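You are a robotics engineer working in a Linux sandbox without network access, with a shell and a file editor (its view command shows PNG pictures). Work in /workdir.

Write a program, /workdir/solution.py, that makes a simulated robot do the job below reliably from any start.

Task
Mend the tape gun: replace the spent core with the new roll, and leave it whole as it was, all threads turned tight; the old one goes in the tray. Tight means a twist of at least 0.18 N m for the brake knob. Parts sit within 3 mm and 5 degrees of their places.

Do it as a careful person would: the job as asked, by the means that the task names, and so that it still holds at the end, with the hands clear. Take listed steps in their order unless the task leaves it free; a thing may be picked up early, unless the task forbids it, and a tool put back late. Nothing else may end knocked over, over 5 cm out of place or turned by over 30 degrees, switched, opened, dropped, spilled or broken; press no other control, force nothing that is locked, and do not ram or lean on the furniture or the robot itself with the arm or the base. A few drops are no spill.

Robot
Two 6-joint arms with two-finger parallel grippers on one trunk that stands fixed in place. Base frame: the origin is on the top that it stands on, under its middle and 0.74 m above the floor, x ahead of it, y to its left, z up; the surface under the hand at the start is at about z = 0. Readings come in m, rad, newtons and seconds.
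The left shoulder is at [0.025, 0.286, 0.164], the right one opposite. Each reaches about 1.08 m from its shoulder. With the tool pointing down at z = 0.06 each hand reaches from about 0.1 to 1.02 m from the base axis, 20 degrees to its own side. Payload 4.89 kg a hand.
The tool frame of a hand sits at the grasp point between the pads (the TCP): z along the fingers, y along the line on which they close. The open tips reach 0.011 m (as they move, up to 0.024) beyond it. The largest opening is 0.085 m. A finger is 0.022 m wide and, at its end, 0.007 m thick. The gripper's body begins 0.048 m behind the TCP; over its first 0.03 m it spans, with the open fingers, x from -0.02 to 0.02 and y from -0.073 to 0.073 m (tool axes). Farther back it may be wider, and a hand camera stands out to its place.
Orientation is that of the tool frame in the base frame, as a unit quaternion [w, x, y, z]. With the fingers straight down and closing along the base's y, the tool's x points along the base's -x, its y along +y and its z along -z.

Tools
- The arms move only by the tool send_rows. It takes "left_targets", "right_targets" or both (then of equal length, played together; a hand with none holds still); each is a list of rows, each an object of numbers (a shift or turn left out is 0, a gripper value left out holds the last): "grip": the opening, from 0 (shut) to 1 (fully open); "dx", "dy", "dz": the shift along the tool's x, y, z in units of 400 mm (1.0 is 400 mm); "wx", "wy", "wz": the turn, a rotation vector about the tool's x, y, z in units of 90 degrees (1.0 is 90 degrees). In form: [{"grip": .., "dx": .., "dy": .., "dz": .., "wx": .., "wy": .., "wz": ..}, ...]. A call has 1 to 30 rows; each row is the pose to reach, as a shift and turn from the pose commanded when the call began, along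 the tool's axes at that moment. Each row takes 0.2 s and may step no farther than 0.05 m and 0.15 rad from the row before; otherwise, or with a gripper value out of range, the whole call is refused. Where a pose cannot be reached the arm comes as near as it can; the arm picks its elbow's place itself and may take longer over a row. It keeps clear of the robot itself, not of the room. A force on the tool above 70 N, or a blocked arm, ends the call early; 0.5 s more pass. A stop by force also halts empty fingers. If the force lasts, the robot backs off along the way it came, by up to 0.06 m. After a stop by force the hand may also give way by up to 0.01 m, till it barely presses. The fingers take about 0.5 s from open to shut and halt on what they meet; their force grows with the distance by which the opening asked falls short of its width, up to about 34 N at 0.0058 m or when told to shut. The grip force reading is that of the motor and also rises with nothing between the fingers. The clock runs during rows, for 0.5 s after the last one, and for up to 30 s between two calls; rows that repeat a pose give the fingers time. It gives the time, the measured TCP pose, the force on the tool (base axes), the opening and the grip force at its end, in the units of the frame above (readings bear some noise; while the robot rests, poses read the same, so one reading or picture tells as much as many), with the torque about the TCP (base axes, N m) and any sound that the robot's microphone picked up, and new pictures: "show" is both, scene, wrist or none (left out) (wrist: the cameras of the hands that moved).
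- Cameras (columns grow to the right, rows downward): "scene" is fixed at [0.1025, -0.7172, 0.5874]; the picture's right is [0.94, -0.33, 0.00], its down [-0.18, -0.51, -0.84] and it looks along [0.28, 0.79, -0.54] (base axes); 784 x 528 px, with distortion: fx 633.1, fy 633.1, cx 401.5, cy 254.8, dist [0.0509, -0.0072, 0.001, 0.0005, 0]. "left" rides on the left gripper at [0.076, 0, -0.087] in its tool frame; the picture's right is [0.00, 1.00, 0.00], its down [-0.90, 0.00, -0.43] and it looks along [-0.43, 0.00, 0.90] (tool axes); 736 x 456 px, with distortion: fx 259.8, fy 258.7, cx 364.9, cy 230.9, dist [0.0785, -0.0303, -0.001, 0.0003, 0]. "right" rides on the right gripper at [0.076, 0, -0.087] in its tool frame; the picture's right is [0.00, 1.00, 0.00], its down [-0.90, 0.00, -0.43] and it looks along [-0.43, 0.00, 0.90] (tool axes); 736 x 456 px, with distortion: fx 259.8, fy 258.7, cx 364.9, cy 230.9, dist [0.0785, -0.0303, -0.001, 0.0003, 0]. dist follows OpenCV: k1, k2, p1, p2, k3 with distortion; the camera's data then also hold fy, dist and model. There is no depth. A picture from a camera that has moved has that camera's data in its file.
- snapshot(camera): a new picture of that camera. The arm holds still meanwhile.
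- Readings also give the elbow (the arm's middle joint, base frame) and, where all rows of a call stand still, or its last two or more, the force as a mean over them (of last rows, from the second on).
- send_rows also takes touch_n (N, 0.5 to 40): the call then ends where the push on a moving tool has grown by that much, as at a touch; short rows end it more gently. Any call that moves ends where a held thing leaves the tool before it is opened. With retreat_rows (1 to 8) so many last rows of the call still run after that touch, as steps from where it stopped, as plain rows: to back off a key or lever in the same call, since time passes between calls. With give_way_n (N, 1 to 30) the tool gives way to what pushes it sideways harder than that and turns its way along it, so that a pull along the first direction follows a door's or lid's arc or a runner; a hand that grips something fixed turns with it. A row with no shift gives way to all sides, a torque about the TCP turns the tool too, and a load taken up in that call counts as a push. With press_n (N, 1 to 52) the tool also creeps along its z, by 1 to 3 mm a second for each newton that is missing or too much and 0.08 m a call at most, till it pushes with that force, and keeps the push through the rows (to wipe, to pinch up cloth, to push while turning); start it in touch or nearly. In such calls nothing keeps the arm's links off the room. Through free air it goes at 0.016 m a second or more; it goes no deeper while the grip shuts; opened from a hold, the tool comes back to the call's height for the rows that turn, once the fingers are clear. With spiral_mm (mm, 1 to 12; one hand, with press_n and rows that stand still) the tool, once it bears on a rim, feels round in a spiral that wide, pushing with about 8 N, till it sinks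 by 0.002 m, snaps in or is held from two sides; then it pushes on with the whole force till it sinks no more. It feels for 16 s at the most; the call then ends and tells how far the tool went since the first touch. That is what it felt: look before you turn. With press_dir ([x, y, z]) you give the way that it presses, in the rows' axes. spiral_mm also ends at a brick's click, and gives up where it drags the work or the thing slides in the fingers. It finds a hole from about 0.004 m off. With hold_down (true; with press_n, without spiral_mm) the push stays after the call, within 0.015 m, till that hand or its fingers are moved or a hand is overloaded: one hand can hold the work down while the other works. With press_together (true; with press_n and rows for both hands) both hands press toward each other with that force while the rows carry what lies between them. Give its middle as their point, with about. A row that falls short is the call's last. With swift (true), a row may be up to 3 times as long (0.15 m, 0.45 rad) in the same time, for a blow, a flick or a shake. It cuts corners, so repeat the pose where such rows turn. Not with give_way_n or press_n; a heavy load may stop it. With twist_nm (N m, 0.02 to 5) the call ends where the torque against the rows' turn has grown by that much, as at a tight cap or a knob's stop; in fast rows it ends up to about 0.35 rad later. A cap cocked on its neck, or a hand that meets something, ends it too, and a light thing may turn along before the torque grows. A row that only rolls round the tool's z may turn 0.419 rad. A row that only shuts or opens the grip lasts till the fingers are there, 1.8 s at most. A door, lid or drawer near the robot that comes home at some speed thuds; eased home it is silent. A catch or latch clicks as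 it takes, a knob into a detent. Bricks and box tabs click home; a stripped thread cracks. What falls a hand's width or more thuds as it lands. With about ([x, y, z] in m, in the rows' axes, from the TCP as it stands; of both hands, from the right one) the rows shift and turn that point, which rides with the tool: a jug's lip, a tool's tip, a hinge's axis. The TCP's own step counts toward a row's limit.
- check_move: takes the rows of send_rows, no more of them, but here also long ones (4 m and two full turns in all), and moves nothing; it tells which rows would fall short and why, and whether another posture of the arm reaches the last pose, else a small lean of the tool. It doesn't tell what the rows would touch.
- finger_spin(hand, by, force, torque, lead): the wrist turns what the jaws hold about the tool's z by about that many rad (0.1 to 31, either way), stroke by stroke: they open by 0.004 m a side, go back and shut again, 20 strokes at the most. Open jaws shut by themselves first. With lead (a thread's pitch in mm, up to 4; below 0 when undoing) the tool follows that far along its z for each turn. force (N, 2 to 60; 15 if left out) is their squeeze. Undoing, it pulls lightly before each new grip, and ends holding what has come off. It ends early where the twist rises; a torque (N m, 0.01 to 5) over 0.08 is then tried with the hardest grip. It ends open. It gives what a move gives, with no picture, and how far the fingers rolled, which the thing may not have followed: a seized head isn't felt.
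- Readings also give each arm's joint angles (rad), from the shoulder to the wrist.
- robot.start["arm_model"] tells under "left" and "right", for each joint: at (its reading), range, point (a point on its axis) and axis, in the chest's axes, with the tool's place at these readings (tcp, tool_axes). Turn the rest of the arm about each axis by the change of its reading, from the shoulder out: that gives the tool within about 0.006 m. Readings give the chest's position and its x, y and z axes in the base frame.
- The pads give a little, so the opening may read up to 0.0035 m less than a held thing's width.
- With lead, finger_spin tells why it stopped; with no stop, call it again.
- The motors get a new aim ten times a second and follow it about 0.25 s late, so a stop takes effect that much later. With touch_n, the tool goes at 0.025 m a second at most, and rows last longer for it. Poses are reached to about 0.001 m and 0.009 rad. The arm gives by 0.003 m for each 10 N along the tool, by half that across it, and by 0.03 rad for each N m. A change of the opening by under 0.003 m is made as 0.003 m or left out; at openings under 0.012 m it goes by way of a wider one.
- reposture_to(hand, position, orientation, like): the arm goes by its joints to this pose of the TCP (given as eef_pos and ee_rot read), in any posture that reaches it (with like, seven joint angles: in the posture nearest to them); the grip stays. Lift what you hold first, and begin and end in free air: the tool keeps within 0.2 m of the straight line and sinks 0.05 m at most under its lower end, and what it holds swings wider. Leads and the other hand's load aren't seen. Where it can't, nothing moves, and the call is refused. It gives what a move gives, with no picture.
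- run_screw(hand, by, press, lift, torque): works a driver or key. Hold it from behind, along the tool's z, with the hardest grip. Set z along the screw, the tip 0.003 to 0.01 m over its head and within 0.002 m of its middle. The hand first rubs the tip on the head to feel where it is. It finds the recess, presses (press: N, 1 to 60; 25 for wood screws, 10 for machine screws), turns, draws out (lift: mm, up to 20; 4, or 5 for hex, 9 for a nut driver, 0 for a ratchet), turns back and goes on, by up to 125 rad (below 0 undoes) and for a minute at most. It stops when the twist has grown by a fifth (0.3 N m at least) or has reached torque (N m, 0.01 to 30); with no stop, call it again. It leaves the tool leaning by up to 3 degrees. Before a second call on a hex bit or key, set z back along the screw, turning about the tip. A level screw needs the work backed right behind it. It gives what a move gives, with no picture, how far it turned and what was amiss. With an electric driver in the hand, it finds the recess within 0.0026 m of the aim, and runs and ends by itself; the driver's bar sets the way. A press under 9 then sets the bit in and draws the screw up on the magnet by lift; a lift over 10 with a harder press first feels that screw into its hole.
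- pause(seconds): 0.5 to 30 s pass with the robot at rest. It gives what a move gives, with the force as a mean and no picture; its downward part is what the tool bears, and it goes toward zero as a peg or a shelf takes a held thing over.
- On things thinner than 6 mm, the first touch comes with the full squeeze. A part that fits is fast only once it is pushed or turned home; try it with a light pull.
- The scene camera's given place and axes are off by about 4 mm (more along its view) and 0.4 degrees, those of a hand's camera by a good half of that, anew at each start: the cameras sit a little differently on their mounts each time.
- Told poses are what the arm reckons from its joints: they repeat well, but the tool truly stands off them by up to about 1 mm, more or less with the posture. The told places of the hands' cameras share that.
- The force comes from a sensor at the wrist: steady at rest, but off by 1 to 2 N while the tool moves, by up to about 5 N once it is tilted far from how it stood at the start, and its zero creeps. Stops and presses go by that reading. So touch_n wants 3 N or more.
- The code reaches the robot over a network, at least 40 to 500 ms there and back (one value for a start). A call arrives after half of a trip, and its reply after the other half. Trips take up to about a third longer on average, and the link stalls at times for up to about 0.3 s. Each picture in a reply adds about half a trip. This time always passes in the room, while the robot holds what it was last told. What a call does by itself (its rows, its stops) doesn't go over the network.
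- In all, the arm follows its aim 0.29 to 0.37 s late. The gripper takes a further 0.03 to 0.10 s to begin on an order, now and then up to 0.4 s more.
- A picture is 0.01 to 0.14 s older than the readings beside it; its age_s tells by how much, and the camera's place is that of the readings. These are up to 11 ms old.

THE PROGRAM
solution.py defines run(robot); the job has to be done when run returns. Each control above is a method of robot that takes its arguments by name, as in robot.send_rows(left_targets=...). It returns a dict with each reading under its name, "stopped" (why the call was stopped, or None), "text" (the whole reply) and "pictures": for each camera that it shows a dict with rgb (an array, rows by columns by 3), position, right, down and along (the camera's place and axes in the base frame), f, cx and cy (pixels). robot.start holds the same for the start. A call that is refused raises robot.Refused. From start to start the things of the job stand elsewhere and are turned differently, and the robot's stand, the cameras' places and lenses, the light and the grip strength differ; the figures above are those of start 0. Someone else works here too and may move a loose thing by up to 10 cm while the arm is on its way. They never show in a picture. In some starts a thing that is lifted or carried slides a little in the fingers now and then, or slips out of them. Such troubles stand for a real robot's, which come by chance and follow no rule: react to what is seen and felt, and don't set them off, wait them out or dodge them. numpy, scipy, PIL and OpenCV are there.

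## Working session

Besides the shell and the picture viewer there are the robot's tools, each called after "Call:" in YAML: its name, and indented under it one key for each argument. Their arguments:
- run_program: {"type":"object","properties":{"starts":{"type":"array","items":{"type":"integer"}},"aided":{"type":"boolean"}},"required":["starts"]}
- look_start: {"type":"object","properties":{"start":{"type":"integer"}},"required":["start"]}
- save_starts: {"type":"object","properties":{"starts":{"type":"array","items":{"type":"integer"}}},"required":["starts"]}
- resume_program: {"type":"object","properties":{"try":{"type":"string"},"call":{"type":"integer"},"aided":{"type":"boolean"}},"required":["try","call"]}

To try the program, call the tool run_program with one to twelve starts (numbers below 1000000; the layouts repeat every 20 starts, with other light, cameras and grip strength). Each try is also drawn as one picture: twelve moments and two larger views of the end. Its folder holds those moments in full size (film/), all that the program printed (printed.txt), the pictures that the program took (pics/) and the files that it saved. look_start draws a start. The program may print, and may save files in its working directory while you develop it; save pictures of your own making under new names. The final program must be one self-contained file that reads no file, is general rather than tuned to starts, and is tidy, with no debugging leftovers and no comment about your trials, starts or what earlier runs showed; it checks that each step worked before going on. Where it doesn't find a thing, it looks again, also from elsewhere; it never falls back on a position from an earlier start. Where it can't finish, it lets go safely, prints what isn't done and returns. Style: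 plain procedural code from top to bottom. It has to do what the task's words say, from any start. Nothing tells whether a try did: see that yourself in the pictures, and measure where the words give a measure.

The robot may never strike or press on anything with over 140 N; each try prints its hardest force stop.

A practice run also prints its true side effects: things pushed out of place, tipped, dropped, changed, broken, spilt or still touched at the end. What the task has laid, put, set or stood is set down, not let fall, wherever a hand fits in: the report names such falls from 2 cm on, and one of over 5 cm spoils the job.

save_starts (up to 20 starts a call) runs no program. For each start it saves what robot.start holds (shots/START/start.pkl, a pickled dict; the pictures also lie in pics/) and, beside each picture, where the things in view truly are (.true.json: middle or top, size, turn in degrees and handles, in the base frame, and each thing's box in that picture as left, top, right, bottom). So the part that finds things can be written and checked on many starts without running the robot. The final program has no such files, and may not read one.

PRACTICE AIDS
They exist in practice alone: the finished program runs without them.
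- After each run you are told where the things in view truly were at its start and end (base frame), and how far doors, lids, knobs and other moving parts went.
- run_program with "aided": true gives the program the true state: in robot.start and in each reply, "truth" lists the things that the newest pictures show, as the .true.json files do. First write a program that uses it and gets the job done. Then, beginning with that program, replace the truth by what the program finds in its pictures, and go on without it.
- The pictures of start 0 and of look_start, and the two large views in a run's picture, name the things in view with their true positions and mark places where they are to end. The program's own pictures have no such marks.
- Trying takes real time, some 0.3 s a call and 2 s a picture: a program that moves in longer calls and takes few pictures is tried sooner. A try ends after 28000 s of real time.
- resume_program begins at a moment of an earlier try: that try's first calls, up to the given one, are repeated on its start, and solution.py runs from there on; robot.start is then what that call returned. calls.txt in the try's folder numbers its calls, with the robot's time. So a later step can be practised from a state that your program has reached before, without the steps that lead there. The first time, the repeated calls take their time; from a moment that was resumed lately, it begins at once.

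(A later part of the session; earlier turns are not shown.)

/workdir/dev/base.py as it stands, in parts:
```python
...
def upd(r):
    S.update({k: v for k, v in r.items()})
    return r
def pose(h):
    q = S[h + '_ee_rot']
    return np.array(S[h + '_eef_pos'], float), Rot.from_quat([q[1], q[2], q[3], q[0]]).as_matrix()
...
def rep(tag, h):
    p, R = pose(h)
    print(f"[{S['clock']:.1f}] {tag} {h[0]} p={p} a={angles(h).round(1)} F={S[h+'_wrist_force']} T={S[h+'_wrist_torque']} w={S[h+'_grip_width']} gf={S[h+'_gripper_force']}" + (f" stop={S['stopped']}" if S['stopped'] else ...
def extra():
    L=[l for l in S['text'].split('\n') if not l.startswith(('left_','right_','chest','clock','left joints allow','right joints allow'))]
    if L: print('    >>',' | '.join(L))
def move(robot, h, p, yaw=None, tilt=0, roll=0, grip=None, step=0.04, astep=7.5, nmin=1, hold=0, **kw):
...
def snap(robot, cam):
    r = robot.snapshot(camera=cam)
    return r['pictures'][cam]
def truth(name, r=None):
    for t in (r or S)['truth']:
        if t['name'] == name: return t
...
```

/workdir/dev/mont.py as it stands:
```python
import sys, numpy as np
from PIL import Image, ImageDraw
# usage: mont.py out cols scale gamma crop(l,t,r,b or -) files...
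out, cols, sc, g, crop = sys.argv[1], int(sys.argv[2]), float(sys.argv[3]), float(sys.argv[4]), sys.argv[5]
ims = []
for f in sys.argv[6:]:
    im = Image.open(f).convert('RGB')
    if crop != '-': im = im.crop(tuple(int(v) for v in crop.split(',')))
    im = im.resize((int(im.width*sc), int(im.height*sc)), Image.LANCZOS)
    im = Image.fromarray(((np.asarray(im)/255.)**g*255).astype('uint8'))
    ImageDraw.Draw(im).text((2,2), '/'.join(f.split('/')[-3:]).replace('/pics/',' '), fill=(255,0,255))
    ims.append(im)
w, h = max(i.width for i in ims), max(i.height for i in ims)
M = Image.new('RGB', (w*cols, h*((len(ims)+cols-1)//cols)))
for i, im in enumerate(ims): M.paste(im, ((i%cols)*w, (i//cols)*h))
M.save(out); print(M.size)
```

```bash
cd /workdir; ls runs/005*/pics | grep png | tr '\n' ' '; cat runs/005*/printed.txt | head -14
```

```text
025_right.png 026_right.png 030_right.png 033_right.png 034_right.png 035_right.png 037_right.png 038_scene.png 039_right.png 041_right.png 043_right.png 044_right.png 045_right.png 046_right.png 048_scene.png [214.8] move r p=[ 0.4092 -0.0307  0.1724] a=[180.8  -0.3   0.3] F=[0.0, -0.1, -0.4] T=[0.02, 0.0, -0.01] w=0.0284 gf=0.3
[218.2] move r p=[ 0.4049 -0.1153  0.1717] a=[90.6 -0.2  0.2] F=[0.4, 0.4, 0.3] T=[-0.07, 0.06, 0.0] w=0.0284 gf=33.7
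[221.5] move r p=[ 0.3992 -0.2003  0.1703] a=[-0.2 -0.  -0.3] F=[0.2, 0.2, 0.1] T=[-0.03, 0.03, 0.0] w=0.0284 gf=33.5
[222.9] move r p=[ 0.4002 -0.1985  0.0599] a=[-0.3 -0.2  0.1] F=[-0.1, 0.2, 0.2] T=[-0.03, -0.02, 0.02] w=0.0284 gf=33.7
[225.1] move r p=[ 0.4005 -0.1995  0.0328] a=[ 0.2 -0.2  0.1] F=[0.2, 0.3, 1.3] T=[-0.04, -0.04, 0.01] w=0.0284 gf=33.8 stop=stopped in row 1 (right hand): the force on the tool changed by as much as was asked; the commanded pose now lies on the row's line, as far along as the tool got
    >> stopped in row 1 (right hand): the force on the tool changed by as much as was asked; the commanded pose now lies on the row's line, as far along as the tool got
[226.3] grip r p=[ 0.4004 -0.1995  0.0327] a=[ 0.2 -0.2  0.1] F=[-0.1, 0.0, 0.4] T=[0.01, -0.03, 0.02] w=0.0516 gf=0.0
[227.6] move r p=[ 0.4001 -0.2006  0.1499] a=[0.2 0.2 0.3] F=[0.0, 0.2, -0.3] T=[-0.04, 0.01, 0.0] w=0.0516 gf=0.0
[229.4] move r p=[ 0.4111 -0.0309  0.1291] a=[-0.2  0.3 -0.5] F=[0.3, -0.1, 0.1] T=[0.01, 0.02, 0.0] w=0.0516 gf=0.0
[231.7] move r p=[ 0.41   -0.0314  0.0925] a=[-0.2  0.1  0.2] F=[-0.2, -0.1, 0.4] T=[0.02, -0.03, 0.01] w=0.0512 gf=0.0
[232.8] grip r p=[ 0.4101 -0.0314  0.0927] a=[-0.  -0.2  0.1] F=[-0.2, 0.1, 0.5] T=[-0.01, -0.04, 0.01] w=0.0256 gf=33.3
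[234.6] move r p=[ 0.4102 -0.0308  0.1391] a=[-0.  -0.2  0.1] F=[0.4, 0.4, -0.7] T=[-0.06, 0.04, -0.01] w=0.0256 gf=33.2
   T keeper disc [0.41, -0.031, 0.118] 80.0 0 [0.11, 0.125]
   T brake knob [0.402, -0.2, 0.018] 72.0 0 [0.009, 0.027]
```

```bash
cd /workdir; python3 dev/mont.py pics/a.png 3 1.6 0.6 215,60,515,400 runs/005_start0/pics/0{25,33,37,44,45,46}_right.png
```

```text
(1440, 1088)
```

View /workdir/pics/a.png

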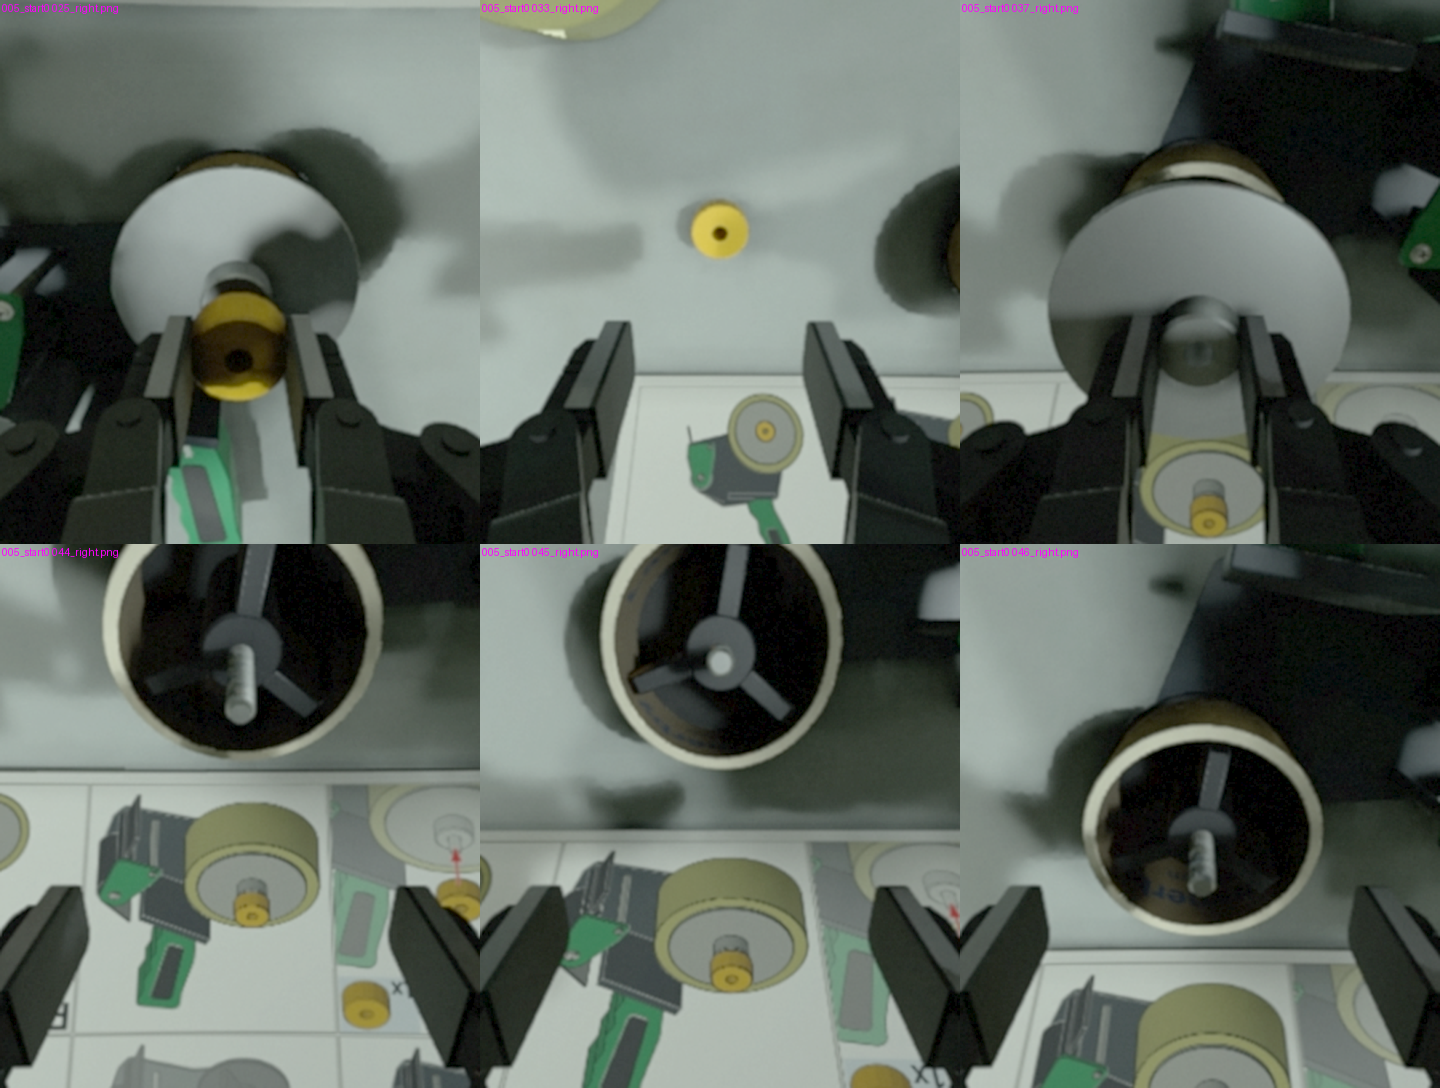

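```bash
cd /workdir; cat > dev/e4.py <<'EOF'
def run(robot):
    upd(robot.start)
    k = np.array(truth('brake knob')['centre'])
    pl,_=pose('left'); pr,_=pose('right')
    move(robot,'left',pl+[0,0,0.08],0)
    move(robot,'left',[0.40,0.62,0.38],0)
    move(robot,'right',[pr[0],pr[1],0.38],0)
    for y in (-0.18,0.08):
        move(robot,'right',[0.36,y,0.33],0,25,hold=1); snap(robot,'right')
    move(robot,'right',[k[0],k[1],0.22],0,0,hold=1); snap(robot,'right')
    for yaw,z in ((0,0.135),(-100,0.135),(90,0.135),(170,0.135)):
        move(robot,'right',[k[0],k[1],z],yaw,0,hold=1); snap(robot,'right')
        upd(robot.pause(seconds=0.5)); rep('pause','right')
    upd(robot.send_rows(right_targets=[{}])); rep('zero','right')
    upd(robot.send_rows(right_targets=[{}])); rep('zero','right')
    upd(robot.send_rows(right_targets=[{'dx':0.0005/0.4}])); rep('dx.5','right')
    upd(robot.send_rows(right_targets=[{'dx':0.0005/0.4}])); rep('dx.5','right')
    upd(robot.send_rows(right_targets=[{'dx':-0.0005/0.4}])); rep('dx-.5','right')
    upd(robot.send_rows(right_targets=[{'dx':-0.0005/0.4}])); rep('dx-.5','right')
    upd(robot.send_rows(right_targets=[{}]*5)); rep('zero','right'); extra()
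    move(robot,'right',[k[0],k[1],0.2],0,0)
    c = np.array(truth('new roll',robot.start)['centre'])
    move(robot,'right',[c[0],c[1],0.16],0,0,hold=1); snap(robot,'right')
EOF
cat dev/base.py dev/e4.py > solution.py
```

```text
(no output)
```

Call:
run_program:
  starts: [1,4,12,16,18,19]
  aided: true

```text
start 1: the program ran to its end; ended at 51 s after 33 calls; force stops 0; side effects: none; picture: runs/006_start1/film.png
truly, at the start (base frame, m): new roll middle [0.399, -0.337, 0.033], turned 24.0 degrees; keeper disc middle [0.407, 0.02, 0.071], turned 80.0 degrees; brake knob middle [0.407, 0.02, 0.087], turned 80.0 degrees; spent core middle [0.407, 0.02, 0.04], turned 80.0 degrees; reload scrap top [0.352, 0.29, 0.013], turned -90.0 degrees; leaflet middle [0.603, 0.0, 0.142], turned -90.0 degrees; tape gun kit board middle [0.432, 0.0, 0.005], turned -90.0 degrees; tray middle [0.352, 0.29, 0.024], turned -90.0 degrees; green tape gun middle [0.335, 0.071, 0.05], turned 80.0 degrees
truly, at the end (base frame, m): new roll middle [0.399, -0.337, 0.033], turned 24.0 degrees; keeper disc middle [0.407, 0.02, 0.071], turned 80.0 degrees; brake knob middle [0.407, 0.02, 0.087], turned 80.0 degrees; spent core middle [0.407, 0.02, 0.04], turned 80.0 degrees; reload scrap top [0.352, 0.29, 0.013], turned -90.0 degrees; tape gun kit board middle [0.432, 0.0, 0.005], turned -90.0 degrees; leaflet middle [0.603, 0.0, 0.142], turned -90.0 degrees; green tape gun middle [0.335, 0.071, 0.05], turned 80.0 degrees
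02, 0.03] w=0.0853 gf=0.0
[10.0] move r p=[0.3599 0.0799 0.3294] a=[ 0.1 25.2  0. ] F=[-0.3, 0.2, 0.2] T=[0.0, -0.05, 0.03] w=0.0853 gf=0.1
[12.1] move r p=[0.4064 0.0199 0.2202] a=[-0.3  0.3 -0. ] F=[0.2, 0.0, 0.8] T=[-0.01, 0.04, 0.0] w=0.0853 gf=0.1
[14.0] move r p=[0.4074 0.0201 0.1349] a=[ 0.2 -0.2 -0. ] F=[0.0, -0.2, 0.6] T=[0.04, 0.02, 0.01] w=0.0853 gf=0.1
[15.4] pause r p=[0.4075 0.02   0.1348] a=[ 0.2 -0.2 -0. ] F=[0.0, -0.3, 0.6] T=[0.06, 0.01, 0.01] w=0.0853 gf=0.0
[19.2] move r p=[0.4074 0.02   0.1353] a=[-100.2   -0.2   -0.1] F=[-0.1, -0.2, 0.9] T=[0.04, -0.02, 0.01] w=0.0853 gf=0.1
[20.7] pause r p=[0.4074 0.02   0.1353] a=[-100.1   -0.2   -0.1] F=[-0.3, -0.4, 0.6] T=[0.07, -0.05, 0.0] w=0.0853 gf=0.0
[24.1] move r p=[0.4073 0.02   0.1351] a=[-4.8 -0.1  0.2] F=[-0.2, -0.3, 0.7] T=[0.04, -0.03, -0.01] w=0.0853 gf=0.0
[27.7] move r p=[0.4069 0.0202 0.1346] a=[89.8 -0.2  0. ] F=[-0.2, -0.3, 0.5] T=[0.06, -0.03, -0.02] w=0.0853 gf=0.2
[29.2] pause r p=[0.4069 0.0202 0.1346] a=[89.7 -0.2  0. ] F=[0.0, -0.2, 0.7] T=[0.05, 0.0, -0.01] w=0.0853 gf=0.0
[32.4] move r p=[0.407  0.0203 0.1349] a=[170.1   0.1   0.2] F=[-0.2, 0.3, 0.0] T=[-0.04, -0.02, -0.01] w=0.0853 gf=0.0
[33.8] pause r p=[0.407  0.0203 0.1349] a=[170.    0.1   0.2] F=[-0.2, 0.4, 0.1] T=[-0.05, -0.02, 0.0] w=0.0853 gf=0.2
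[34.8] zero r p=[0.407  0.0203 0.1349] a=[170.    0.1   0.2] F=[-0.3, 0.3, 0.0] T=[-0.05, -0.03, 0.0] w=0.0853 gf=0.0
[35.8] zero r p=[0.407  0.0203 0.1349] a=[170.    0.1   0.2] F=[-0.2, 0.3, 0.2] T=[-0.05, -0.02, -0.01] w=0.0853 gf=0.0
[36.8] dx.5 r p=[0.4078 0.0198 0.1349] a=[170.    0.1   0.2] F=[-0.3, 0.2, 0.0] T=[-0.04, -0.04, -0.01] w=0.0853 gf=0.1
[37.8] dx.5 r p=[0.4077 0.0198 0.1349] a=[170.    0.1   0.2] F=[-0.4, 0.1, 0.1] T=[-0.01, -0.05, 0.0] w=0.0853 gf=0.1
[38.8] dx-.5 r p=[0.4077 0.0198 0.1349] a=[170.    0.1   0.2] F=[-0.4, 0.2, -0.1] T=[-0.03, -0.05, -0.01] w=0.0853 gf=0.1
[39.8] dx-.5 r p=[0.4069 0.0203 0.1349] a=[170.    0.1   0.2] F=[-0.4, 0.1, 0.0] T=[-0.01, -0.05, 0.01] w=0.0853 gf=0.0
[41.6] zero r p=[0.4069 0.0203 0.1349] a=[170.    0.1   0.2] F=[-0.3, 0.2, 0.1] T=[-0.02, -0.03, 0.01] w=0.0853 gf=0.0
[44.8] move r p=[0.4068 0.0203 0.1677] a=[85.4  0.2 -0. ] F=[0.3, 0.2, 0.1] T=[-0.01, 0.05, -0.02] w=0.0853 gf=0.1
[48.0] move r p=[0.407  0.0193 0.2001] a=[-0.5  0.   0.2] F=[-0.7, 0.2, 0.2] T=[-0.03, -0.1, -0.03] w=0.0853 gf=0.0
[50.8] move r p=[ 0.4004 -0.3367  0.1603] a=[ 0.2  0.3 -0.2] F=[-0.3, 0.2, 0.2] T=[-0.03, -0.04, 0.0] w=0.0853 gf=0.0

start 4: the program ran to its end; ended at 52 s after 33 calls; force stops 0; side effects: none; picture: runs/006_start4/film.png
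truly, at the start (base frame, m): new roll middle [0.419, -0.304, 0.033], turned -142.0 degrees; keeper disc middle [0.407, 0.02, 0.071], turned 80.0 degrees; brake knob middle [0.407, 0.02, 0.087], turned 80.0 degrees; spent core middle [0.407, 0.02, 0.04], turned 80.0 degrees; reload scrap top [0.352, 0.29, 0.013], turned -90.0 degrees; leaflet middle [0.603, 0.0, 0.142], turned -90.0 degrees; tray middle [0.352, 0.29, 0.024], turned -90.0 degrees; tape gun kit board middle [0.432, 0.0, 0.005], turned -90.0 degrees; green tape gun middle [0.335, 0.071, 0.05], turned 80.0 degrees
truly, at the end (base frame, m): new roll middle [0.419, -0.304, 0.033], turned -142.0 degrees; keeper disc middle [0.407, 0.02, 0.071], turned 80.0 degrees; brake knob middle [0.407, 0.02, 0.087], turned 80.0 degrees; spent core middle [0.407, 0.02, 0.04], turned 80.0 degrees; reload scrap top [0.352, 0.29, 0.013], turned -90.0 degrees; tape gun kit board middle [0.432, 0.0, 0.005], turned -90.0 degrees; leaflet middle [0.603, 0.0, 0.142], turned -90.0 degrees; green tape gun middle [0.335, 0.071, 0.05], turned 80.0 degrees
 a=[ 0.1 25.1  0. ] F=[0.0, -1.0, -0.7] T=[0.13, 0.08, -0.07] w=0.0851 gf=0.1
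[10.5] move r p=[0.3605 0.0802 0.3294] a=[ 0.1 25.2  0. ] F=[-0.4, -0.9, -0.5] T=[0.11, 0.0, -0.07] w=0.0851 gf=0.1
[12.6] move r p=[0.4071 0.0194 0.2209] a=[-0.1 -0.1  0.2] F=[0.4, -0.3, 0.0] T=[0.06, 0.04, 0.01] w=0.0851 gf=0.0
[14.5] move r p=[0.4073 0.0198 0.1346] a=[ 0.  -0.2 -0.3] F=[-0.2, 0.0, 0.4] T=[0.0, -0.01, 0.02] w=0.0851 gf=0.1
[16.0] pause r p=[0.4074 0.0198 0.1348] a=[ 0.  -0.2 -0.3] F=[0.2, -0.3, 0.4] T=[0.04, 0.05, 0.01] w=0.0851 gf=0.1
[19.8] move r p=[0.4073 0.0199 0.1343] a=[-100.    -0.    -0.2] F=[0.3, -0.5, 0.4] T=[0.06, 0.04, -0.02] w=0.0851 gf=0.4
[21.3] pause r p=[0.4073 0.0199 0.1343] a=[-100.    -0.    -0.2] F=[0.4, -0.4, 0.3] T=[0.04, 0.06, -0.02] w=0.0851 gf=0.0
[24.7] move r p=[0.4071 0.0199 0.1347] a=[-4.9 -0.  -0.2] F=[0.6, -0.1, 0.3] T=[0.02, 0.07, -0.01] w=0.0851 gf=0.1
[28.3] move r p=[0.4069 0.0199 0.1351] a=[89.7 -0.  -0.2] F=[0.1, 0.1, 0.5] T=[-0.02, 0.01, -0.01] w=0.0851 gf=0.1
[29.8] pause r p=[0.4069 0.02   0.1351] a=[89.6 -0.1 -0.1] F=[0.2, 0.3, 0.3] T=[-0.05, 0.02, 0.0] w=0.0851 gf=0.0
[33.0] move r p=[0.4068 0.0201 0.1348] a=[170.1   0.    0. ] F=[0.3, 0.0, -0.1] T=[0.03, 0.06, 0.0] w=0.0851 gf=0.2
[34.5] pause r p=[0.4068 0.02   0.1348] a=[170.   0.   0.] F=[0.0, 0.1, -0.3] T=[0.0, 0.02, 0.0] w=0.0851 gf=0.1
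[35.6] zero r p=[0.4068 0.02   0.1348] a=[170.   0.   0.] F=[0.2, 0.2, -0.3] T=[-0.01, 0.04, 0.0] w=0.0851 gf=0.0
[36.6] zero r p=[0.4068 0.02   0.1348] a=[170.   0.   0.] F=[0.4, 0.1, -0.7] T=[0.0, 0.08, 0.0] w=0.0851 gf=0.1
[37.6] dx.5 r p=[0.4068 0.02   0.1348] a=[170.   0.   0.] F=[0.4, -0.2, -0.5] T=[0.05, 0.07, 0.0] w=0.0851 gf=0.1
[38.6] dx.5 r p=[0.4077 0.0203 0.1348] a=[170.   0.   0.] F=[0.2, 0.0, 0.0] T=[0.02, 0.04, -0.01] w=0.0851 gf=0.1
[39.7] dx-.5 r p=[0.4068 0.0203 0.1358] a=[170.   0.   0.] F=[0.4, 0.1, -0.5] T=[0.0, 0.06, -0.01] w=0.0851 gf=0.1
[40.7] dx-.5 r p=[0.4071 0.0203 0.1356] a=[170.   0.   0.] F=[0.2, -0.1, -0.3] T=[0.02, 0.03, -0.01] w=0.0851 gf=0.2
[42.6] zero r p=[0.4071 0.0204 0.1356] a=[170.   0.   0.] F=[0.3, 0.1, -0.2] T=[0.0, 0.05, -0.01] w=0.0851 gf=0.1
[45.9] move r p=[0.4063 0.0198 0.1678] a=[85.2  0.   0.2] F=[0.2, -0.3, 0.1] T=[0.05, 0.02, -0.03] w=0.0851 gf=0.1
[49.1] move r p=[0.4074 0.0201 0.1995] a=[-0.1 -0.2  0. ] F=[-0.3, 0.1, -0.5] T=[-0.01, -0.05, -0.01] w=0.0851 gf=0.0
[52.0] move r p=[ 0.4191 -0.3042  0.1594] a=[0.  0.1 0. ] F=[0.2, 0.1, -0.6] T=[0.0, 0.04, -0.01] w=0.0851 gf=0.0

start 12: the program ran to its end; ended at 48 s after 33 calls; force stops 0; side effects: none; picture: runs/006_start12/film.png
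truly, at the start (base frame, m): new roll middle [0.263, -0.048, 0.033], turned -108.0 degrees; keeper disc middle [0.407, 0.12, 0.071], turned 80.0 degrees; brake knob middle [0.407, 0.12, 0.087], turned 80.0 degrees; spent core middle [0.407, 0.12, 0.04], turned 80.0 degrees; reload scrap top [0.352, 0.39, 0.013], turned -90.0 degrees; leaflet middle [0.603, 0.1, 0.142], turned -90.0 degrees; tape gun kit board middle [0.432, 0.1, 0.005], turned -90.0 degrees; green tape gun middle [0.335, 0.172, 0.05], turned 80.0 degrees; tray middle [0.352, 0.39, 0.024], turned -90.0 degrees
truly, at the end (base frame, m): new roll middle [0.263, -0.048, 0.033], turned -108.0 degrees; keeper disc middle [0.407, 0.12, 0.071], turned 80.0 degrees; brake knob middle [0.407, 0.12, 0.087], turned 80.0 degrees; spent core middle [0.407, 0.12, 0.04], turned 80.0 degrees; reload scrap top [0.352, 0.39, 0.013], turned -90.0 degrees; green tape gun middle [0.335, 0.172, 0.05], turned 80.0 degrees; tape gun kit board middle [0.432, 0.1, 0.005], turned -90.0 degrees; leaflet middle [0.603, 0.1, 0.142], turned -90.0 degrees; tray middle [0.352, 0.39, 0.024], turned -90.0 degrees
F=[0.2, 0.7, -0.8] T=[-0.09, 0.08, 0.03] w=0.0851 gf=0.0
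[8.9] move r p=[0.3586 0.0802 0.3292] a=[ 0.  25.1  0.1] F=[-1.4, 0.2, -1.0] T=[-0.03, -0.15, -0.02] w=0.0851 gf=0.0
[10.8] move r p=[0.4073 0.1198 0.2203] a=[0.1 0.2 0. ] F=[0.2, 0.2, -0.1] T=[-0.02, 0.01, 0.01] w=0.0851 gf=0.1
[12.5] move r p=[0.4075 0.1202 0.135 ] a=[ 0.1 -0.2 -0.2] F=[0.2, 0.2, 0.6] T=[-0.02, 0.02, 0.01] w=0.0851 gf=0.0
[13.8] pause r p=[0.4075 0.1202 0.1351] a=[ 0.1 -0.2 -0.2] F=[0.0, 0.0, 0.5] T=[-0.01, 0.0, 0.02] w=0.0851 gf=0.1
[17.6] move r p=[0.4073 0.1201 0.1349] a=[-99.8   0.1  -0.1] F=[0.0, -0.1, -0.6] T=[0.03, 0.0, 0.01] w=0.0851 gf=0.0
[18.8] pause r p=[0.4073 0.1201 0.1349] a=[-99.8   0.1  -0.1] F=[0.1, -0.3, -0.3] T=[0.07, 0.02, 0.01] w=0.0851 gf=0.1
[22.1] move r p=[0.4069 0.1192 0.1347] a=[-5.2  0.   0. ] F=[0.3, 0.0, -0.2] T=[0.0, 0.03, 0.0] w=0.0851 gf=0.0
[25.7] move r p=[0.4072 0.1203 0.1346] a=[89.9 -0.1  0.2] F=[-0.4, -0.2, 0.5] T=[0.02, -0.05, 0.0] w=0.0851 gf=0.1
[27.0] pause r p=[0.4072 0.1203 0.1346] a=[89.8 -0.1  0.2] F=[-0.8, -0.4, -0.1] T=[0.05, -0.11, 0.0] w=0.0851 gf=0.1
[30.1] move r p=[0.4072 0.1204 0.1351] a=[170.    0.1  -0. ] F=[-0.3, -0.6, 0.2] T=[0.1, -0.06, 0.01] w=0.0851 gf=0.0
[31.4] pause r p=[0.4072 0.1204 0.1351] a=[169.9   0.1  -0. ] F=[-0.6, -0.4, 0.1] T=[0.06, -0.1, 0.0] w=0.0851 gf=0.0
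[32.4] zero r p=[0.4072 0.1204 0.1351] a=[169.9   0.1  -0. ] F=[-0.4, -0.8, 0.2] T=[0.12, -0.07, 0.01] w=0.0851 gf=0.1
[33.3] zero r p=[0.4072 0.1204 0.1351] a=[169.9   0.1  -0. ] F=[-0.4, -0.6, 0.2] T=[0.1, -0.06, 0.01] w=0.0851 gf=0.1
[34.3] dx.5 r p=[0.4072 0.1204 0.1351] a=[169.9   0.1  -0. ] F=[-0.4, -0.5, 0.4] T=[0.09, -0.06, 0.0] w=0.0851 gf=0.0
[35.2] dx.5 r p=[0.408  0.1201 0.1351] a=[169.9   0.1  -0. ] F=[-0.6, -0.2, 0.5] T=[0.03, -0.1, 0.01] w=0.0851 gf=0.1
[36.2] dx-.5 r p=[0.4073 0.1204 0.1351] a=[169.9   0.2  -0. ] F=[0.3, 0.2, 0.5] T=[-0.02, 0.03, 0.01] w=0.0851 gf=0.1
[37.1] dx-.5 r p=[0.4073 0.1204 0.1351] a=[169.9   0.1  -0. ] F=[0.4, 0.1, 0.6] T=[-0.02, 0.04, 0.01] w=0.0851 gf=0.0
[38.9] zero r p=[0.4073 0.1204 0.1351] a=[169.9   0.1  -0. ] F=[0.1, 0.1, 0.5] T=[-0.01, 0.0, 0.01] w=0.0851 gf=0.0
[42.1] move r p=[0.4066 0.1196 0.1679] a=[85.1  0.1 -0.2] F=[0.2, -0.5, -0.2] T=[0.07, 0.02, -0.01] w=0.0851 gf=0.0
[45.2] move r p=[0.4068 0.1202 0.2002] a=[0.1 0.1 0. ] F=[0.3, -0.1, -1.3] T=[0.02, 0.04, -0.01] w=0.0851 gf=0.2
[47.4] move r p=[ 0.2633 -0.0476  0.1598] a=[0.3 0.  0. ] F=[-0.2, 0.4, 0.1] T=[-0.05, -0.03, 0.01] w=0.0851 gf=0.2

start 16: the program ran to its end; ended at 47 s after 33 calls; force stops 0; side effects: none; picture: runs/006_start16/film.png
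truly, at the start (base frame, m): new roll middle [0.39, -0.146, 0.033], turned -64.0 degrees; keeper disc middle [0.407, 0.12, 0.071], turned 80.0 degrees; brake knob middle [0.407, 0.12, 0.087], turned 80.0 degrees; spent core middle [0.407, 0.12, 0.04], turned 80.0 degrees; reload scrap top [0.352, 0.39, 0.013], turned -90.0 degrees; leaflet middle [0.603, 0.1, 0.142], turned -90.0 degrees; tray middle [0.352, 0.39, 0.024], turned -90.0 degrees; tape gun kit board middle [0.432, 0.1, 0.005], turned -90.0 degrees; green tape gun middle [0.335, 0.172, 0.05], turned 80.0 degrees
truly, at the end (base frame, m): new roll middle [0.39, -0.146, 0.033], turned -64.0 degrees; keeper disc middle [0.407, 0.12, 0.071], turned 80.0 degrees; brake knob middle [0.407, 0.12, 0.087], turned 80.0 degrees; spent core middle [0.407, 0.12, 0.04], turned 80.0 degrees; reload scrap top [0.352, 0.39, 0.013], turned -90.0 degrees; tape gun kit board middle [0.432, 0.1, 0.005], turned -90.0 degrees; leaflet middle [0.603, 0.1, 0.142], turned -90.0 degrees; green tape gun middle [0.335, 0.172, 0.05], turned 80.0 degrees; tray middle [0.352, 0.39, 0.024], turned -90.0 degrees
 -0.8] T=[-0.07, 0.05, 0.01] w=0.0852 gf=0.0
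[8.7] move r p=[0.3592 0.08   0.3299] a=[ 0.2 25.1  0.2] F=[-0.5, 0.8, -0.6] T=[-0.08, -0.03, 0.01] w=0.0852 gf=0.0
[10.6] move r p=[0.407  0.1202 0.2198] a=[-0.1  0.3 -0. ] F=[0.6, 0.1, 0.0] T=[0.0, 0.06, -0.01] w=0.0852 gf=0.1
[12.2] move r p=[0.407  0.12   0.1349] a=[ 0.2 -0.1  0.2] F=[0.7, 0.3, 0.3] T=[-0.03, 0.11, 0.01] w=0.0852 gf=0.0
[13.4] pause r p=[0.407 0.12  0.135] a=[ 0.2 -0.1  0.2] F=[0.7, 0.2, 0.9] T=[-0.01, 0.09, 0.01] w=0.0852 gf=0.1
[17.1] move r p=[0.4071 0.1201 0.1347] a=[-100.3   -0.1    0.2] F=[0.4, 0.0, 0.7] T=[-0.01, 0.05, 0.0] w=0.0852 gf=0.0
[18.3] pause r p=[0.4071 0.1201 0.1347] a=[-100.3   -0.1    0.2] F=[0.1, -0.2, 0.6] T=[0.02, 0.01, -0.01] w=0.0852 gf=0.0
[21.6] move r p=[0.4074 0.1195 0.1354] a=[-4.8  0.1 -0. ] F=[0.1, 0.1, 0.0] T=[-0.01, 0.0, 0.01] w=0.0852 gf=0.1
[25.2] move r p=[0.4069 0.1202 0.1352] a=[90.  -0.2 -0.2] F=[0.1, 0.3, 0.0] T=[-0.04, -0.01, -0.01] w=0.0852 gf=0.0
[26.4] pause r p=[0.4069 0.1202 0.1352] a=[89.8 -0.3 -0.3] F=[-0.1, 0.4, 0.0] T=[-0.06, -0.03, -0.01] w=0.0852 gf=0.0
[29.5] move r p=[0.4069 0.1205 0.1348] a=[170.   -0.2   0.1] F=[-0.2, 0.8, 0.0] T=[-0.1, -0.03, 0.0] w=0.0852 gf=0.1
[30.7] pause r p=[0.4069 0.1205 0.1349] a=[170.   -0.2   0.1] F=[0.0, 0.5, -0.1] T=[-0.07, 0.0, -0.01] w=0.0852 gf=0.0
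[31.6] zero r p=[0.4069 0.1205 0.1349] a=[170.   -0.2   0.1] F=[-0.1, 0.6, 0.3] T=[-0.08, 0.0, 0.0] w=0.0852 gf=0.0
[32.5] zero r p=[0.4069 0.1205 0.1349] a=[170.   -0.2   0.1] F=[0.0, 0.5, -0.1] T=[-0.06, -0.01, 0.0] w=0.0852 gf=0.0
[33.4] dx.5 r p=[0.4074 0.1197 0.1349] a=[170.   -0.2   0.1] F=[-0.1, 0.4, 0.4] T=[-0.05, -0.01, -0.01] w=0.0852 gf=0.1
[34.3] dx.5 r p=[0.4073 0.1198 0.1348] a=[170.   -0.2   0.1] F=[0.2, 0.5, 0.1] T=[-0.07, 0.02, 0.0] w=0.0852 gf=0.1
[35.2] dx-.5 r p=[0.4073 0.1198 0.1348] a=[170.   -0.2   0.1] F=[0.1, 0.5, 0.4] T=[-0.06, 0.01, 0.0] w=0.0852 gf=0.1
[36.1] dx-.5 r p=[0.4073 0.1198 0.1348] a=[170.   -0.2   0.1] F=[-0.1, 0.4, 0.6] T=[-0.05, -0.02, -0.01] w=0.0852 gf=0.0
[37.8] zero r p=[0.4073 0.1198 0.1348] a=[170.   -0.2   0.1] F=[0.1, 0.6, 0.3] T=[-0.09, 0.01, -0.01] w=0.0852 gf=0.0
[40.9] move r p=[0.4067 0.1209 0.1675] a=[84.8 -0.2  0. ] F=[0.3, -0.1, -0.5] T=[0.02, 0.03, -0.03] w=0.0852 gf=0.1
[44.0] move r p=[0.4069 0.1199 0.2   ] a=[ 0.1  0.1 -0.2] F=[0.2, -0.4, -1.0] T=[0.07, 0.03, -0.02] w=0.0852 gf=0.0
[46.4] move r p=[ 0.3907 -0.1462  0.1602] a=[ 0.2  0.  -0.2] F=[0.3, 0.3, 0.1] T=[-0.04, 0.05, -0.01] w=0.0852 gf=0.0

start 18: the program ran to its end; ended at 55 s after 33 calls; force stops 0; side effects: none; picture: runs/006_start18/film.png
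truly, at the start (base frame, m): new roll middle [0.372, -0.28, 0.033], turned -40.0 degrees; keeper disc middle [0.407, -0.08, 0.071], turned 80.0 degrees; brake knob middle [0.407, -0.08, 0.087], turned 80.0 degrees; spent core middle [0.407, -0.08, 0.04], turned 80.0 degrees; reload scrap top [0.352, 0.19, 0.013], turned -90.0 degrees; leaflet middle [0.603, -0.1, 0.142], turned -90.0 degrees; tray middle [0.352, 0.19, 0.024], turned -90.0 degrees; tape gun kit board middle [0.432, -0.1, 0.005], turned -90.0 degrees; green tape gun middle [0.335, -0.029, 0.05], turned 80.0 degrees
truly, at the end (base frame, m): new roll middle [0.372, -0.28, 0.033], turned -40.0 degrees; keeper disc middle [0.407, -0.08, 0.071], turned 80.0 degrees; brake knob middle [0.407, -0.08, 0.087], turned 80.0 degrees; spent core middle [0.407, -0.08, 0.04], turned 80.0 degrees; reload scrap top [0.352, 0.19, 0.013], turned -90.0 degrees; tape gun kit board middle [0.432, -0.1, 0.005], turned -90.0 degrees; green tape gun middle [0.335, -0.029, 0.05], turned 80.0 degrees; leaflet middle [0.603, -0.1, 0.142], turned -90.0 degrees
3] a=[ 0.1 25.  -0.1] F=[-0.4, 0.2, 0.0] T=[-0.03, -0.07, 0.06] w=0.0852 gf=0.0
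[13.9] move r p=[ 0.4073 -0.0797  0.2198] a=[-0.1  0.5  0.2] F=[-0.3, 0.4, 0.1] T=[-0.06, -0.05, 0.02] w=0.0852 gf=0.1
[15.9] move r p=[ 0.4072 -0.0803  0.1347] a=[-0.1 -0.2  0. ] F=[-0.1, 0.0, 0.4] T=[0.0, -0.01, 0.02] w=0.0852 gf=0.1
[17.6] pause r p=[ 0.4072 -0.0803  0.1348] a=[-0.1 -0.2  0. ] F=[0.0, -0.4, 0.3] T=[0.04, 0.0, 0.02] w=0.0852 gf=0.0
[21.5] move r p=[ 0.4074 -0.0801  0.1352] a=[-100.    -0.2   -0.1] F=[-0.4, -0.4, 0.1] T=[0.05, -0.05, 0.02] w=0.0852 gf=0.0
[23.1] pause r p=[ 0.4073 -0.0801  0.1352] a=[-99.8  -0.2  -0.1] F=[-0.3, -0.3, -0.1] T=[0.04, -0.05, 0.03] w=0.0852 gf=0.0
[26.7] move r p=[ 0.4064 -0.08    0.135 ] a=[-4.7 -0.2  0. ] F=[-0.1, -0.3, 0.2] T=[0.01, -0.03, 0.02] w=0.0852 gf=0.1
[30.4] move r p=[ 0.4071 -0.0803  0.1346] a=[90.  -0.2 -0.2] F=[0.0, -0.3, -0.2] T=[0.03, 0.01, 0.01] w=0.0852 gf=0.1
[32.0] pause r p=[ 0.4071 -0.0804  0.1346] a=[89.8 -0.2 -0.2] F=[-0.1, -0.2, -0.3] T=[0.02, -0.01, 0.01] w=0.0852 gf=0.1
[35.3] move r p=[ 0.4074 -0.0796  0.1356] a=[170.1   0.1  -0. ] F=[-0.3, -0.3, -0.2] T=[0.04, -0.05, 0.01] w=0.0852 gf=0.1
[36.9] pause r p=[ 0.4074 -0.0796  0.1356] a=[170.1   0.1  -0. ] F=[-0.4, 0.0, -0.2] T=[0.0, -0.06, 0.01] w=0.0852 gf=0.1
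[38.0] zero r p=[ 0.4074 -0.0796  0.1356] a=[170.1   0.1  -0. ] F=[-0.3, -0.1, -0.2] T=[0.02, -0.03, 0.02] w=0.0852 gf=0.0
[39.1] zero r p=[ 0.4074 -0.0796  0.1356] a=[170.1   0.1  -0. ] F=[-0.4, -0.1, -0.3] T=[0.01, -0.07, 0.01] w=0.0852 gf=0.1
[40.2] dx.5 r p=[ 0.4074 -0.0796  0.1356] a=[170.1   0.1  -0. ] F=[-0.4, 0.0, -0.1] T=[0.0, -0.05, 0.01] w=0.0852 gf=0.1
[41.3] dx.5 r p=[ 0.4083 -0.0798  0.1355] a=[170.1   0.    0. ] F=[-0.1, 0.0, -0.3] T=[0.0, -0.02, 0.01] w=0.0852 gf=0.1
[42.4] dx-.5 r p=[ 0.4075 -0.0794  0.1354] a=[170.1   0.1  -0. ] F=[-0.1, 0.0, -0.5] T=[0.0, -0.01, 0.02] w=0.0852 gf=0.0
[43.5] dx-.5 r p=[ 0.4075 -0.0794  0.1354] a=[170.1   0.1  -0. ] F=[-0.2, 0.1, -0.5] T=[-0.01, -0.04, 0.01] w=0.0852 gf=0.1
[45.4] zero r p=[ 0.4075 -0.0794  0.1355] a=[170.1   0.1  -0. ] F=[-0.2, 0.2, -0.4] T=[-0.02, -0.03, 0.01] w=0.0852 gf=0.0
[48.7] move r p=[ 0.407  -0.0798  0.1676] a=[84.9  0.1  0.1] F=[0.1, 0.0, -0.6] T=[0.0, 0.01, -0.01] w=0.0852 gf=0.0
[52.1] move r p=[ 0.4072 -0.0799  0.2002] a=[ 0.  -0.1  0. ] F=[-0.1, -0.1, -0.9] T=[-0.01, -0.01, 0.01] w=0.0852 gf=0.0
[54.4] move r p=[ 0.3717 -0.2795  0.1607] a=[-0.   0.2 -0.2] F=[-0.5, 0.1, -0.3] T=[-0.02, -0.07, 0.03] w=0.0852 gf=0.0

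start 19: the program ran to its end; ended at 56 s after 33 calls; force stops 0; side effects: none; picture: runs/006_start19/film.png
truly, at the start (base frame, m): new roll middle [0.27, -0.325, 0.033], turned -11.0 degrees; keeper disc middle [0.407, -0.03, 0.071], turned 80.0 degrees; brake knob middle [0.407, -0.03, 0.087], turned 80.0 degrees; spent core middle [0.407, -0.03, 0.04], turned 80.0 degrees; reload scrap top [0.352, 0.24, 0.013], turned -90.0 degrees; leaflet middle [0.603, -0.05, 0.142], turned -90.0 degrees; tray middle [0.352, 0.24, 0.024], turned -90.0 degrees; tape gun kit board middle [0.432, -0.05, 0.005], turned -90.0 degrees; green tape gun middle [0.335, 0.022, 0.05], turned 80.0 degrees
truly, at the end (base frame, m): new roll middle [0.27, -0.325, 0.033], turned -11.0 degrees; keeper disc middle [0.407, -0.03, 0.071], turned 80.0 degrees; brake knob middle [0.407, -0.03, 0.087], turned 80.0 degrees; spent core middle [0.407, -0.03, 0.04], turned 80.0 degrees; reload scrap top [0.352, 0.24, 0.013], turned -90.0 degrees; tape gun kit board middle [0.432, -0.05, 0.005], turned -90.0 degrees; green tape gun middle [0.335, 0.022, 0.05], turned 80.0 degrees; leaflet middle [0.603, -0.05, 0.142], turned -90.0 degrees
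=[0.3606 0.0802 0.3299] a=[-0.1 24.8 -0. ] F=[-1.1, 1.0, 1.7] T=[-0.06, -0.23, 0.05] w=0.0851 gf=0.0
[13.5] move r p=[ 0.4067 -0.0302  0.2199] a=[0.  0.1 0.2] F=[0.1, 0.6, -0.8] T=[-0.07, 0.02, 0.02] w=0.0851 gf=0.0
[15.8] move r p=[ 0.4075 -0.0302  0.135 ] a=[ 0.  -0.1 -0.2] F=[0.6, 0.7, -0.2] T=[-0.08, 0.07, 0.04] w=0.0851 gf=0.0
[17.6] pause r p=[ 0.4074 -0.0302  0.1351] a=[ 0.  -0.1 -0.2] F=[0.4, 0.6, -0.1] T=[-0.08, 0.04, 0.04] w=0.0851 gf=0.1
[21.5] move r p=[ 0.4074 -0.0301  0.1349] a=[-99.9   0.1  -0.2] F=[-0.2, 0.5, -0.3] T=[-0.06, -0.04, 0.02] w=0.0851 gf=0.1
[23.3] pause r p=[ 0.4074 -0.0301  0.1349] a=[-99.8  -0.   -0.2] F=[0.1, 0.6, -0.2] T=[-0.08, 0.0, 0.02] w=0.0851 gf=0.0
[26.8] move r p=[ 0.4067 -0.0299  0.1348] a=[-5.  -0.1 -0.2] F=[0.2, 0.5, 0.1] T=[-0.07, 0.0, 0.0] w=0.0851 gf=0.0
[30.5] move r p=[ 0.4069 -0.03    0.1351] a=[90.  -0.2  0.1] F=[0.0, 0.4, -0.2] T=[-0.05, -0.01, 0.02] w=0.0851 gf=0.1
[32.3] pause r p=[ 0.4069 -0.03    0.1351] a=[90.  -0.2  0.1] F=[-0.2, 0.4, -0.5] T=[-0.04, -0.04, 0.02] w=0.0851 gf=0.0
[35.6] move r p=[ 0.4074 -0.0301  0.135 ] a=[170.1  -0.2   0.1] F=[0.0, 0.5, 0.2] T=[-0.07, -0.02, 0.0] w=0.0851 gf=0.1
[37.4] pause r p=[ 0.4074 -0.0301  0.135 ] a=[170.   -0.2   0.1] F=[-0.1, 0.6, 0.0] T=[-0.1, -0.04, 0.01] w=0.0851 gf=0.0
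[38.5] zero r p=[ 0.4074 -0.0301  0.135 ] a=[170.   -0.2   0.1] F=[-0.4, 0.5, 0.2] T=[-0.06, -0.07, 0.02] w=0.0851 gf=0.0
[39.7] zero r p=[ 0.4074 -0.0301  0.135 ] a=[170.   -0.2   0.1] F=[-0.3, 0.3, 0.0] T=[-0.04, -0.05, 0.02] w=0.0851 gf=0.1
[40.8] dx.5 r p=[ 0.4074 -0.0301  0.135 ] a=[170.   -0.2   0.1] F=[-0.1, 0.5, 0.1] T=[-0.07, -0.03, 0.02] w=0.0851 gf=0.1
[41.9] dx.5 r p=[ 0.4084 -0.0302  0.1352] a=[170.   -0.2   0.1] F=[-0.3, 0.8, 0.2] T=[-0.11, -0.06, 0.03] w=0.0851 gf=0.0
[43.0] dx-.5 r p=[ 0.4083 -0.0302  0.1352] a=[170.   -0.2   0.1] F=[0.0, 0.6, -0.1] T=[-0.09, -0.01, 0.03] w=0.0851 gf=0.0
[44.1] dx-.5 r p=[ 0.4073 -0.0299  0.1351] a=[170.   -0.2   0.1] F=[0.1, 0.7, -0.3] T=[-0.11, 0.0, 0.03] w=0.0851 gf=0.0
[46.0] zero r p=[ 0.4073 -0.0299  0.135 ] a=[170.   -0.2   0.1] F=[-0.1, 0.6, -0.2] T=[-0.09, -0.03, 0.01] w=0.0851 gf=0.1
[49.3] move r p=[ 0.4068 -0.0303  0.1672] a=[85.1 -0.  -0.2] F=[0.3, 0.7, -0.9] T=[-0.11, 0.05, -0.01] w=0.0851 gf=0.1
[52.6] move r p=[ 0.4069 -0.0303  0.2007] a=[-0.1 -0.2  0.1] F=[0.6, 1.0, -0.5] T=[-0.13, 0.05, 0.0] w=0.0851 gf=0.0
[55.5] move r p=[ 0.2699 -0.324   0.1594] a=[0.1 0.1 0.5] F=[0.4, 1.5, -0.2] T=[-0.21, 0.06, 0.01] w=0.0851 gf=0.0
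```

```bash
cd /workdir; ls runs; cat runs/*start1/printed.txt
```

```text
002_start0
003_start0
004_start0
005_start0
006_start1
006_start12
006_start16
006_start18
006_start19
006_start4
[1.3] move l p=[0.5951 0.2862 0.4391] a=[0. 0. 0.] F=[-0.2, 0.4, 0.1] T=[-0.06, -0.02, -0.01] w=0.0853 gf=0.0
[4.2] move l p=[0.4    0.6205 0.38  ] a=[-0.1 -0.1 -0.2] F=[0.3, 1.1, 0.2] T=[-0.15, 0.04, -0.01] w=0.0853 gf=0.1
[5.3] move r p=[ 0.5297 -0.1833  0.3799] a=[0. 0. 0.] F=[0.1, 0.1, 0.5] T=[-0.01, 0.02, -0.01] w=0.0853 gf=0.1
[7.3] move r p=[ 0.3598 -0.1803  0.3307] a=[ 0.  24.7  0. ] F=[0.0, 0.0, 0.5] T=[0.03, -0.02, 0.03] w=0.0853 gf=0.0
[10.0] move r p=[0.3599 0.0799 0.3294] a=[ 0.1 25.2  0. ] F=[-0.3, 0.2, 0.2] T=[0.0, -0.05, 0.03] w=0.0853 gf=0.1
[12.1] move r p=[0.4064 0.0199 0.2202] a=[-0.3  0.3 -0. ] F=[0.2, 0.0, 0.8] T=[-0.01, 0.04, 0.0] w=0.0853 gf=0.1
[14.0] move r p=[0.4074 0.0201 0.1349] a=[ 0.2 -0.2 -0. ] F=[0.0, -0.2, 0.6] T=[0.04, 0.02, 0.01] w=0.0853 gf=0.1
[15.4] pause r p=[0.4075 0.02   0.1348] a=[ 0.2 -0.2 -0. ] F=[0.0, -0.3, 0.6] T=[0.06, 0.01, 0.01] w=0.0853 gf=0.0
[19.2] move r p=[0.4074 0.02   0.1353] a=[-100.2   -0.2   -0.1] F=[-0.1, -0.2, 0.9] T=[0.04, -0.02, 0.01] w=0.0853 gf=0.1
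[20.7] pause r p=[0.4074 0.02   0.1353] a=[-100.1   -0.2   -0.1] F=[-0.3, -0.4, 0.6] T=[0.07, -0.05, 0.0] w=0.0853 gf=0.0
[24.1] move r p=[0.4073 0.02   0.1351] a=[-4.8 -0.1  0.2] F=[-0.2, -0.3, 0.7] T=[0.04, -0.03, -0.01] w=0.0853 gf=0.0
[27.7] move r p=[0.4069 0.0202 0.1346] a=[89.8 -0.2  0. ] F=[-0.2, -0.3, 0.5] T=[0.06, -0.03, -0.02] w=0.0853 gf=0.2
[29.2] pause r p=[0.4069 0.0202 0.1346] a=[89.7 -0.2  0. ] F=[0.0, -0.2, 0.7] T=[0.05, 0.0, -0.01] w=0.0853 gf=0.0
[32.4] move r p=[0.407  0.0203 0.1349] a=[170.1   0.1   0.2] F=[-0.2, 0.3, 0.0] T=[-0.04, -0.02, -0.01] w=0.0853 gf=0.0
[33.8] pause r p=[0.407  0.0203 0.1349] a=[170.    0.1   0.2] F=[-0.2, 0.4, 0.1] T=[-0.05, -0.02, 0.0] w=0.0853 gf=0.2
[34.8] zero r p=[0.407  0.0203 0.1349] a=[170.    0.1   0.2] F=[-0.3, 0.3, 0.0] T=[-0.05, -0.03, 0.0] w=0.0853 gf=0.0
[35.8] zero r p=[0.407  0.0203 0.1349] a=[170.    0.1   0.2] F=[-0.2, 0.3, 0.2] T=[-0.05, -0.02, -0.01] w=0.0853 gf=0.0
[36.8] dx.5 r p=[0.4078 0.0198 0.1349] a=[170.    0.1   0.2] F=[-0.3, 0.2, 0.0] T=[-0.04, -0.04, -0.01] w=0.0853 gf=0.1
[37.8] dx.5 r p=[0.4077 0.0198 0.1349] a=[170.    0.1   0.2] F=[-0.4, 0.1, 0.1] T=[-0.01, -0.05, 0.0] w=0.0853 gf=0.1
[38.8] dx-.5 r p=[0.4077 0.0198 0.1349] a=[170.    0.1   0.2] F=[-0.4, 0.2, -0.1] T=[-0.03, -0.05, -0.01] w=0.0853 gf=0.1
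[39.8] dx-.5 r p=[0.4069 0.0203 0.1349] a=[170.    0.1   0.2] F=[-0.4, 0.1, 0.0] T=[-0.01, -0.05, 0.01] w=0.0853 gf=0.0
[41.6] zero r p=[0.4069 0.0203 0.1349] a=[170.    0.1   0.2] F=[-0.3, 0.2, 0.1] T=[-0.02, -0.03, 0.01] w=0.0853 gf=0.0
[44.8] move r p=[0.4068 0.0203 0.1677] a=[85.4  0.2 -0. ] F=[0.3, 0.2, 0.1] T=[-0.01, 0.05, -0.02] w=0.0853 gf=0.1
[48.0] move r p=[0.407  0.0193 0.2001] a=[-0.5  0.   0.2] F=[-0.7, 0.2, 0.2] T=[-0.03, -0.1, -0.03] w=0.0853 gf=0.0
[50.8] move r p=[ 0.4004 -0.3367  0.1603] a=[ 0.2  0.3 -0.2] F=[-0.3, 0.2, 0.2] T=[-0.03, -0.04, 0.0] w=0.0853 gf=0.0
```

```bash
cd /workdir; ls runs/006_start1/pics | grep png | tr '\n' ' '; python3 dev/mont.py pics/a.png 2 1 0.8 0,0,736,330 runs/006_start{1,12,18}/pics/00{5,7}_right.png
```

```text
000_left.png 000_right.png 000_scene.png 006_right.png 008_right.png 011_right.png 013_right.png 017_right.png 022_right.png 025_right.png 040_right.png Traceback (most recent call last):
  File "/workdir/dev/mont.py", line 7, in <module>
    im = Image.open(f).convert('RGB')
         ~~~~~~~~~~^^^
    fp = builtins.open(filename, "rb")
FileNotFoundError: [Errno 2] No such file or directory: 'runs/006_start1/pics/005_right.png'
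```

```bash
cd /workdir; python3 dev/mont.py pics/a.png 2 1 0.8 0,0,736,330 runs/006_start{1,12,18}/pics/00{6,8}_right.png;  python3 dev/mont.py pics/b.png 6 1.0 0.8 245,110,485,350 runs/006_start{4,16,19}/pics/0{11,13,17,22,25,40}_right.png
```

```text
(1472, 990)Traceback (most recent call last):
  File "/workdir/dev/mont.py", line 7, in <module>
    im = Image.open(f).convert('RGB')
         ~~~~~~~~~~^^^
    fp = builtins.open(filename, "rb")
FileNotFoundError: [Errno 2] No such file or directory: 'runs/006_start4/pics/040_right.png'
```

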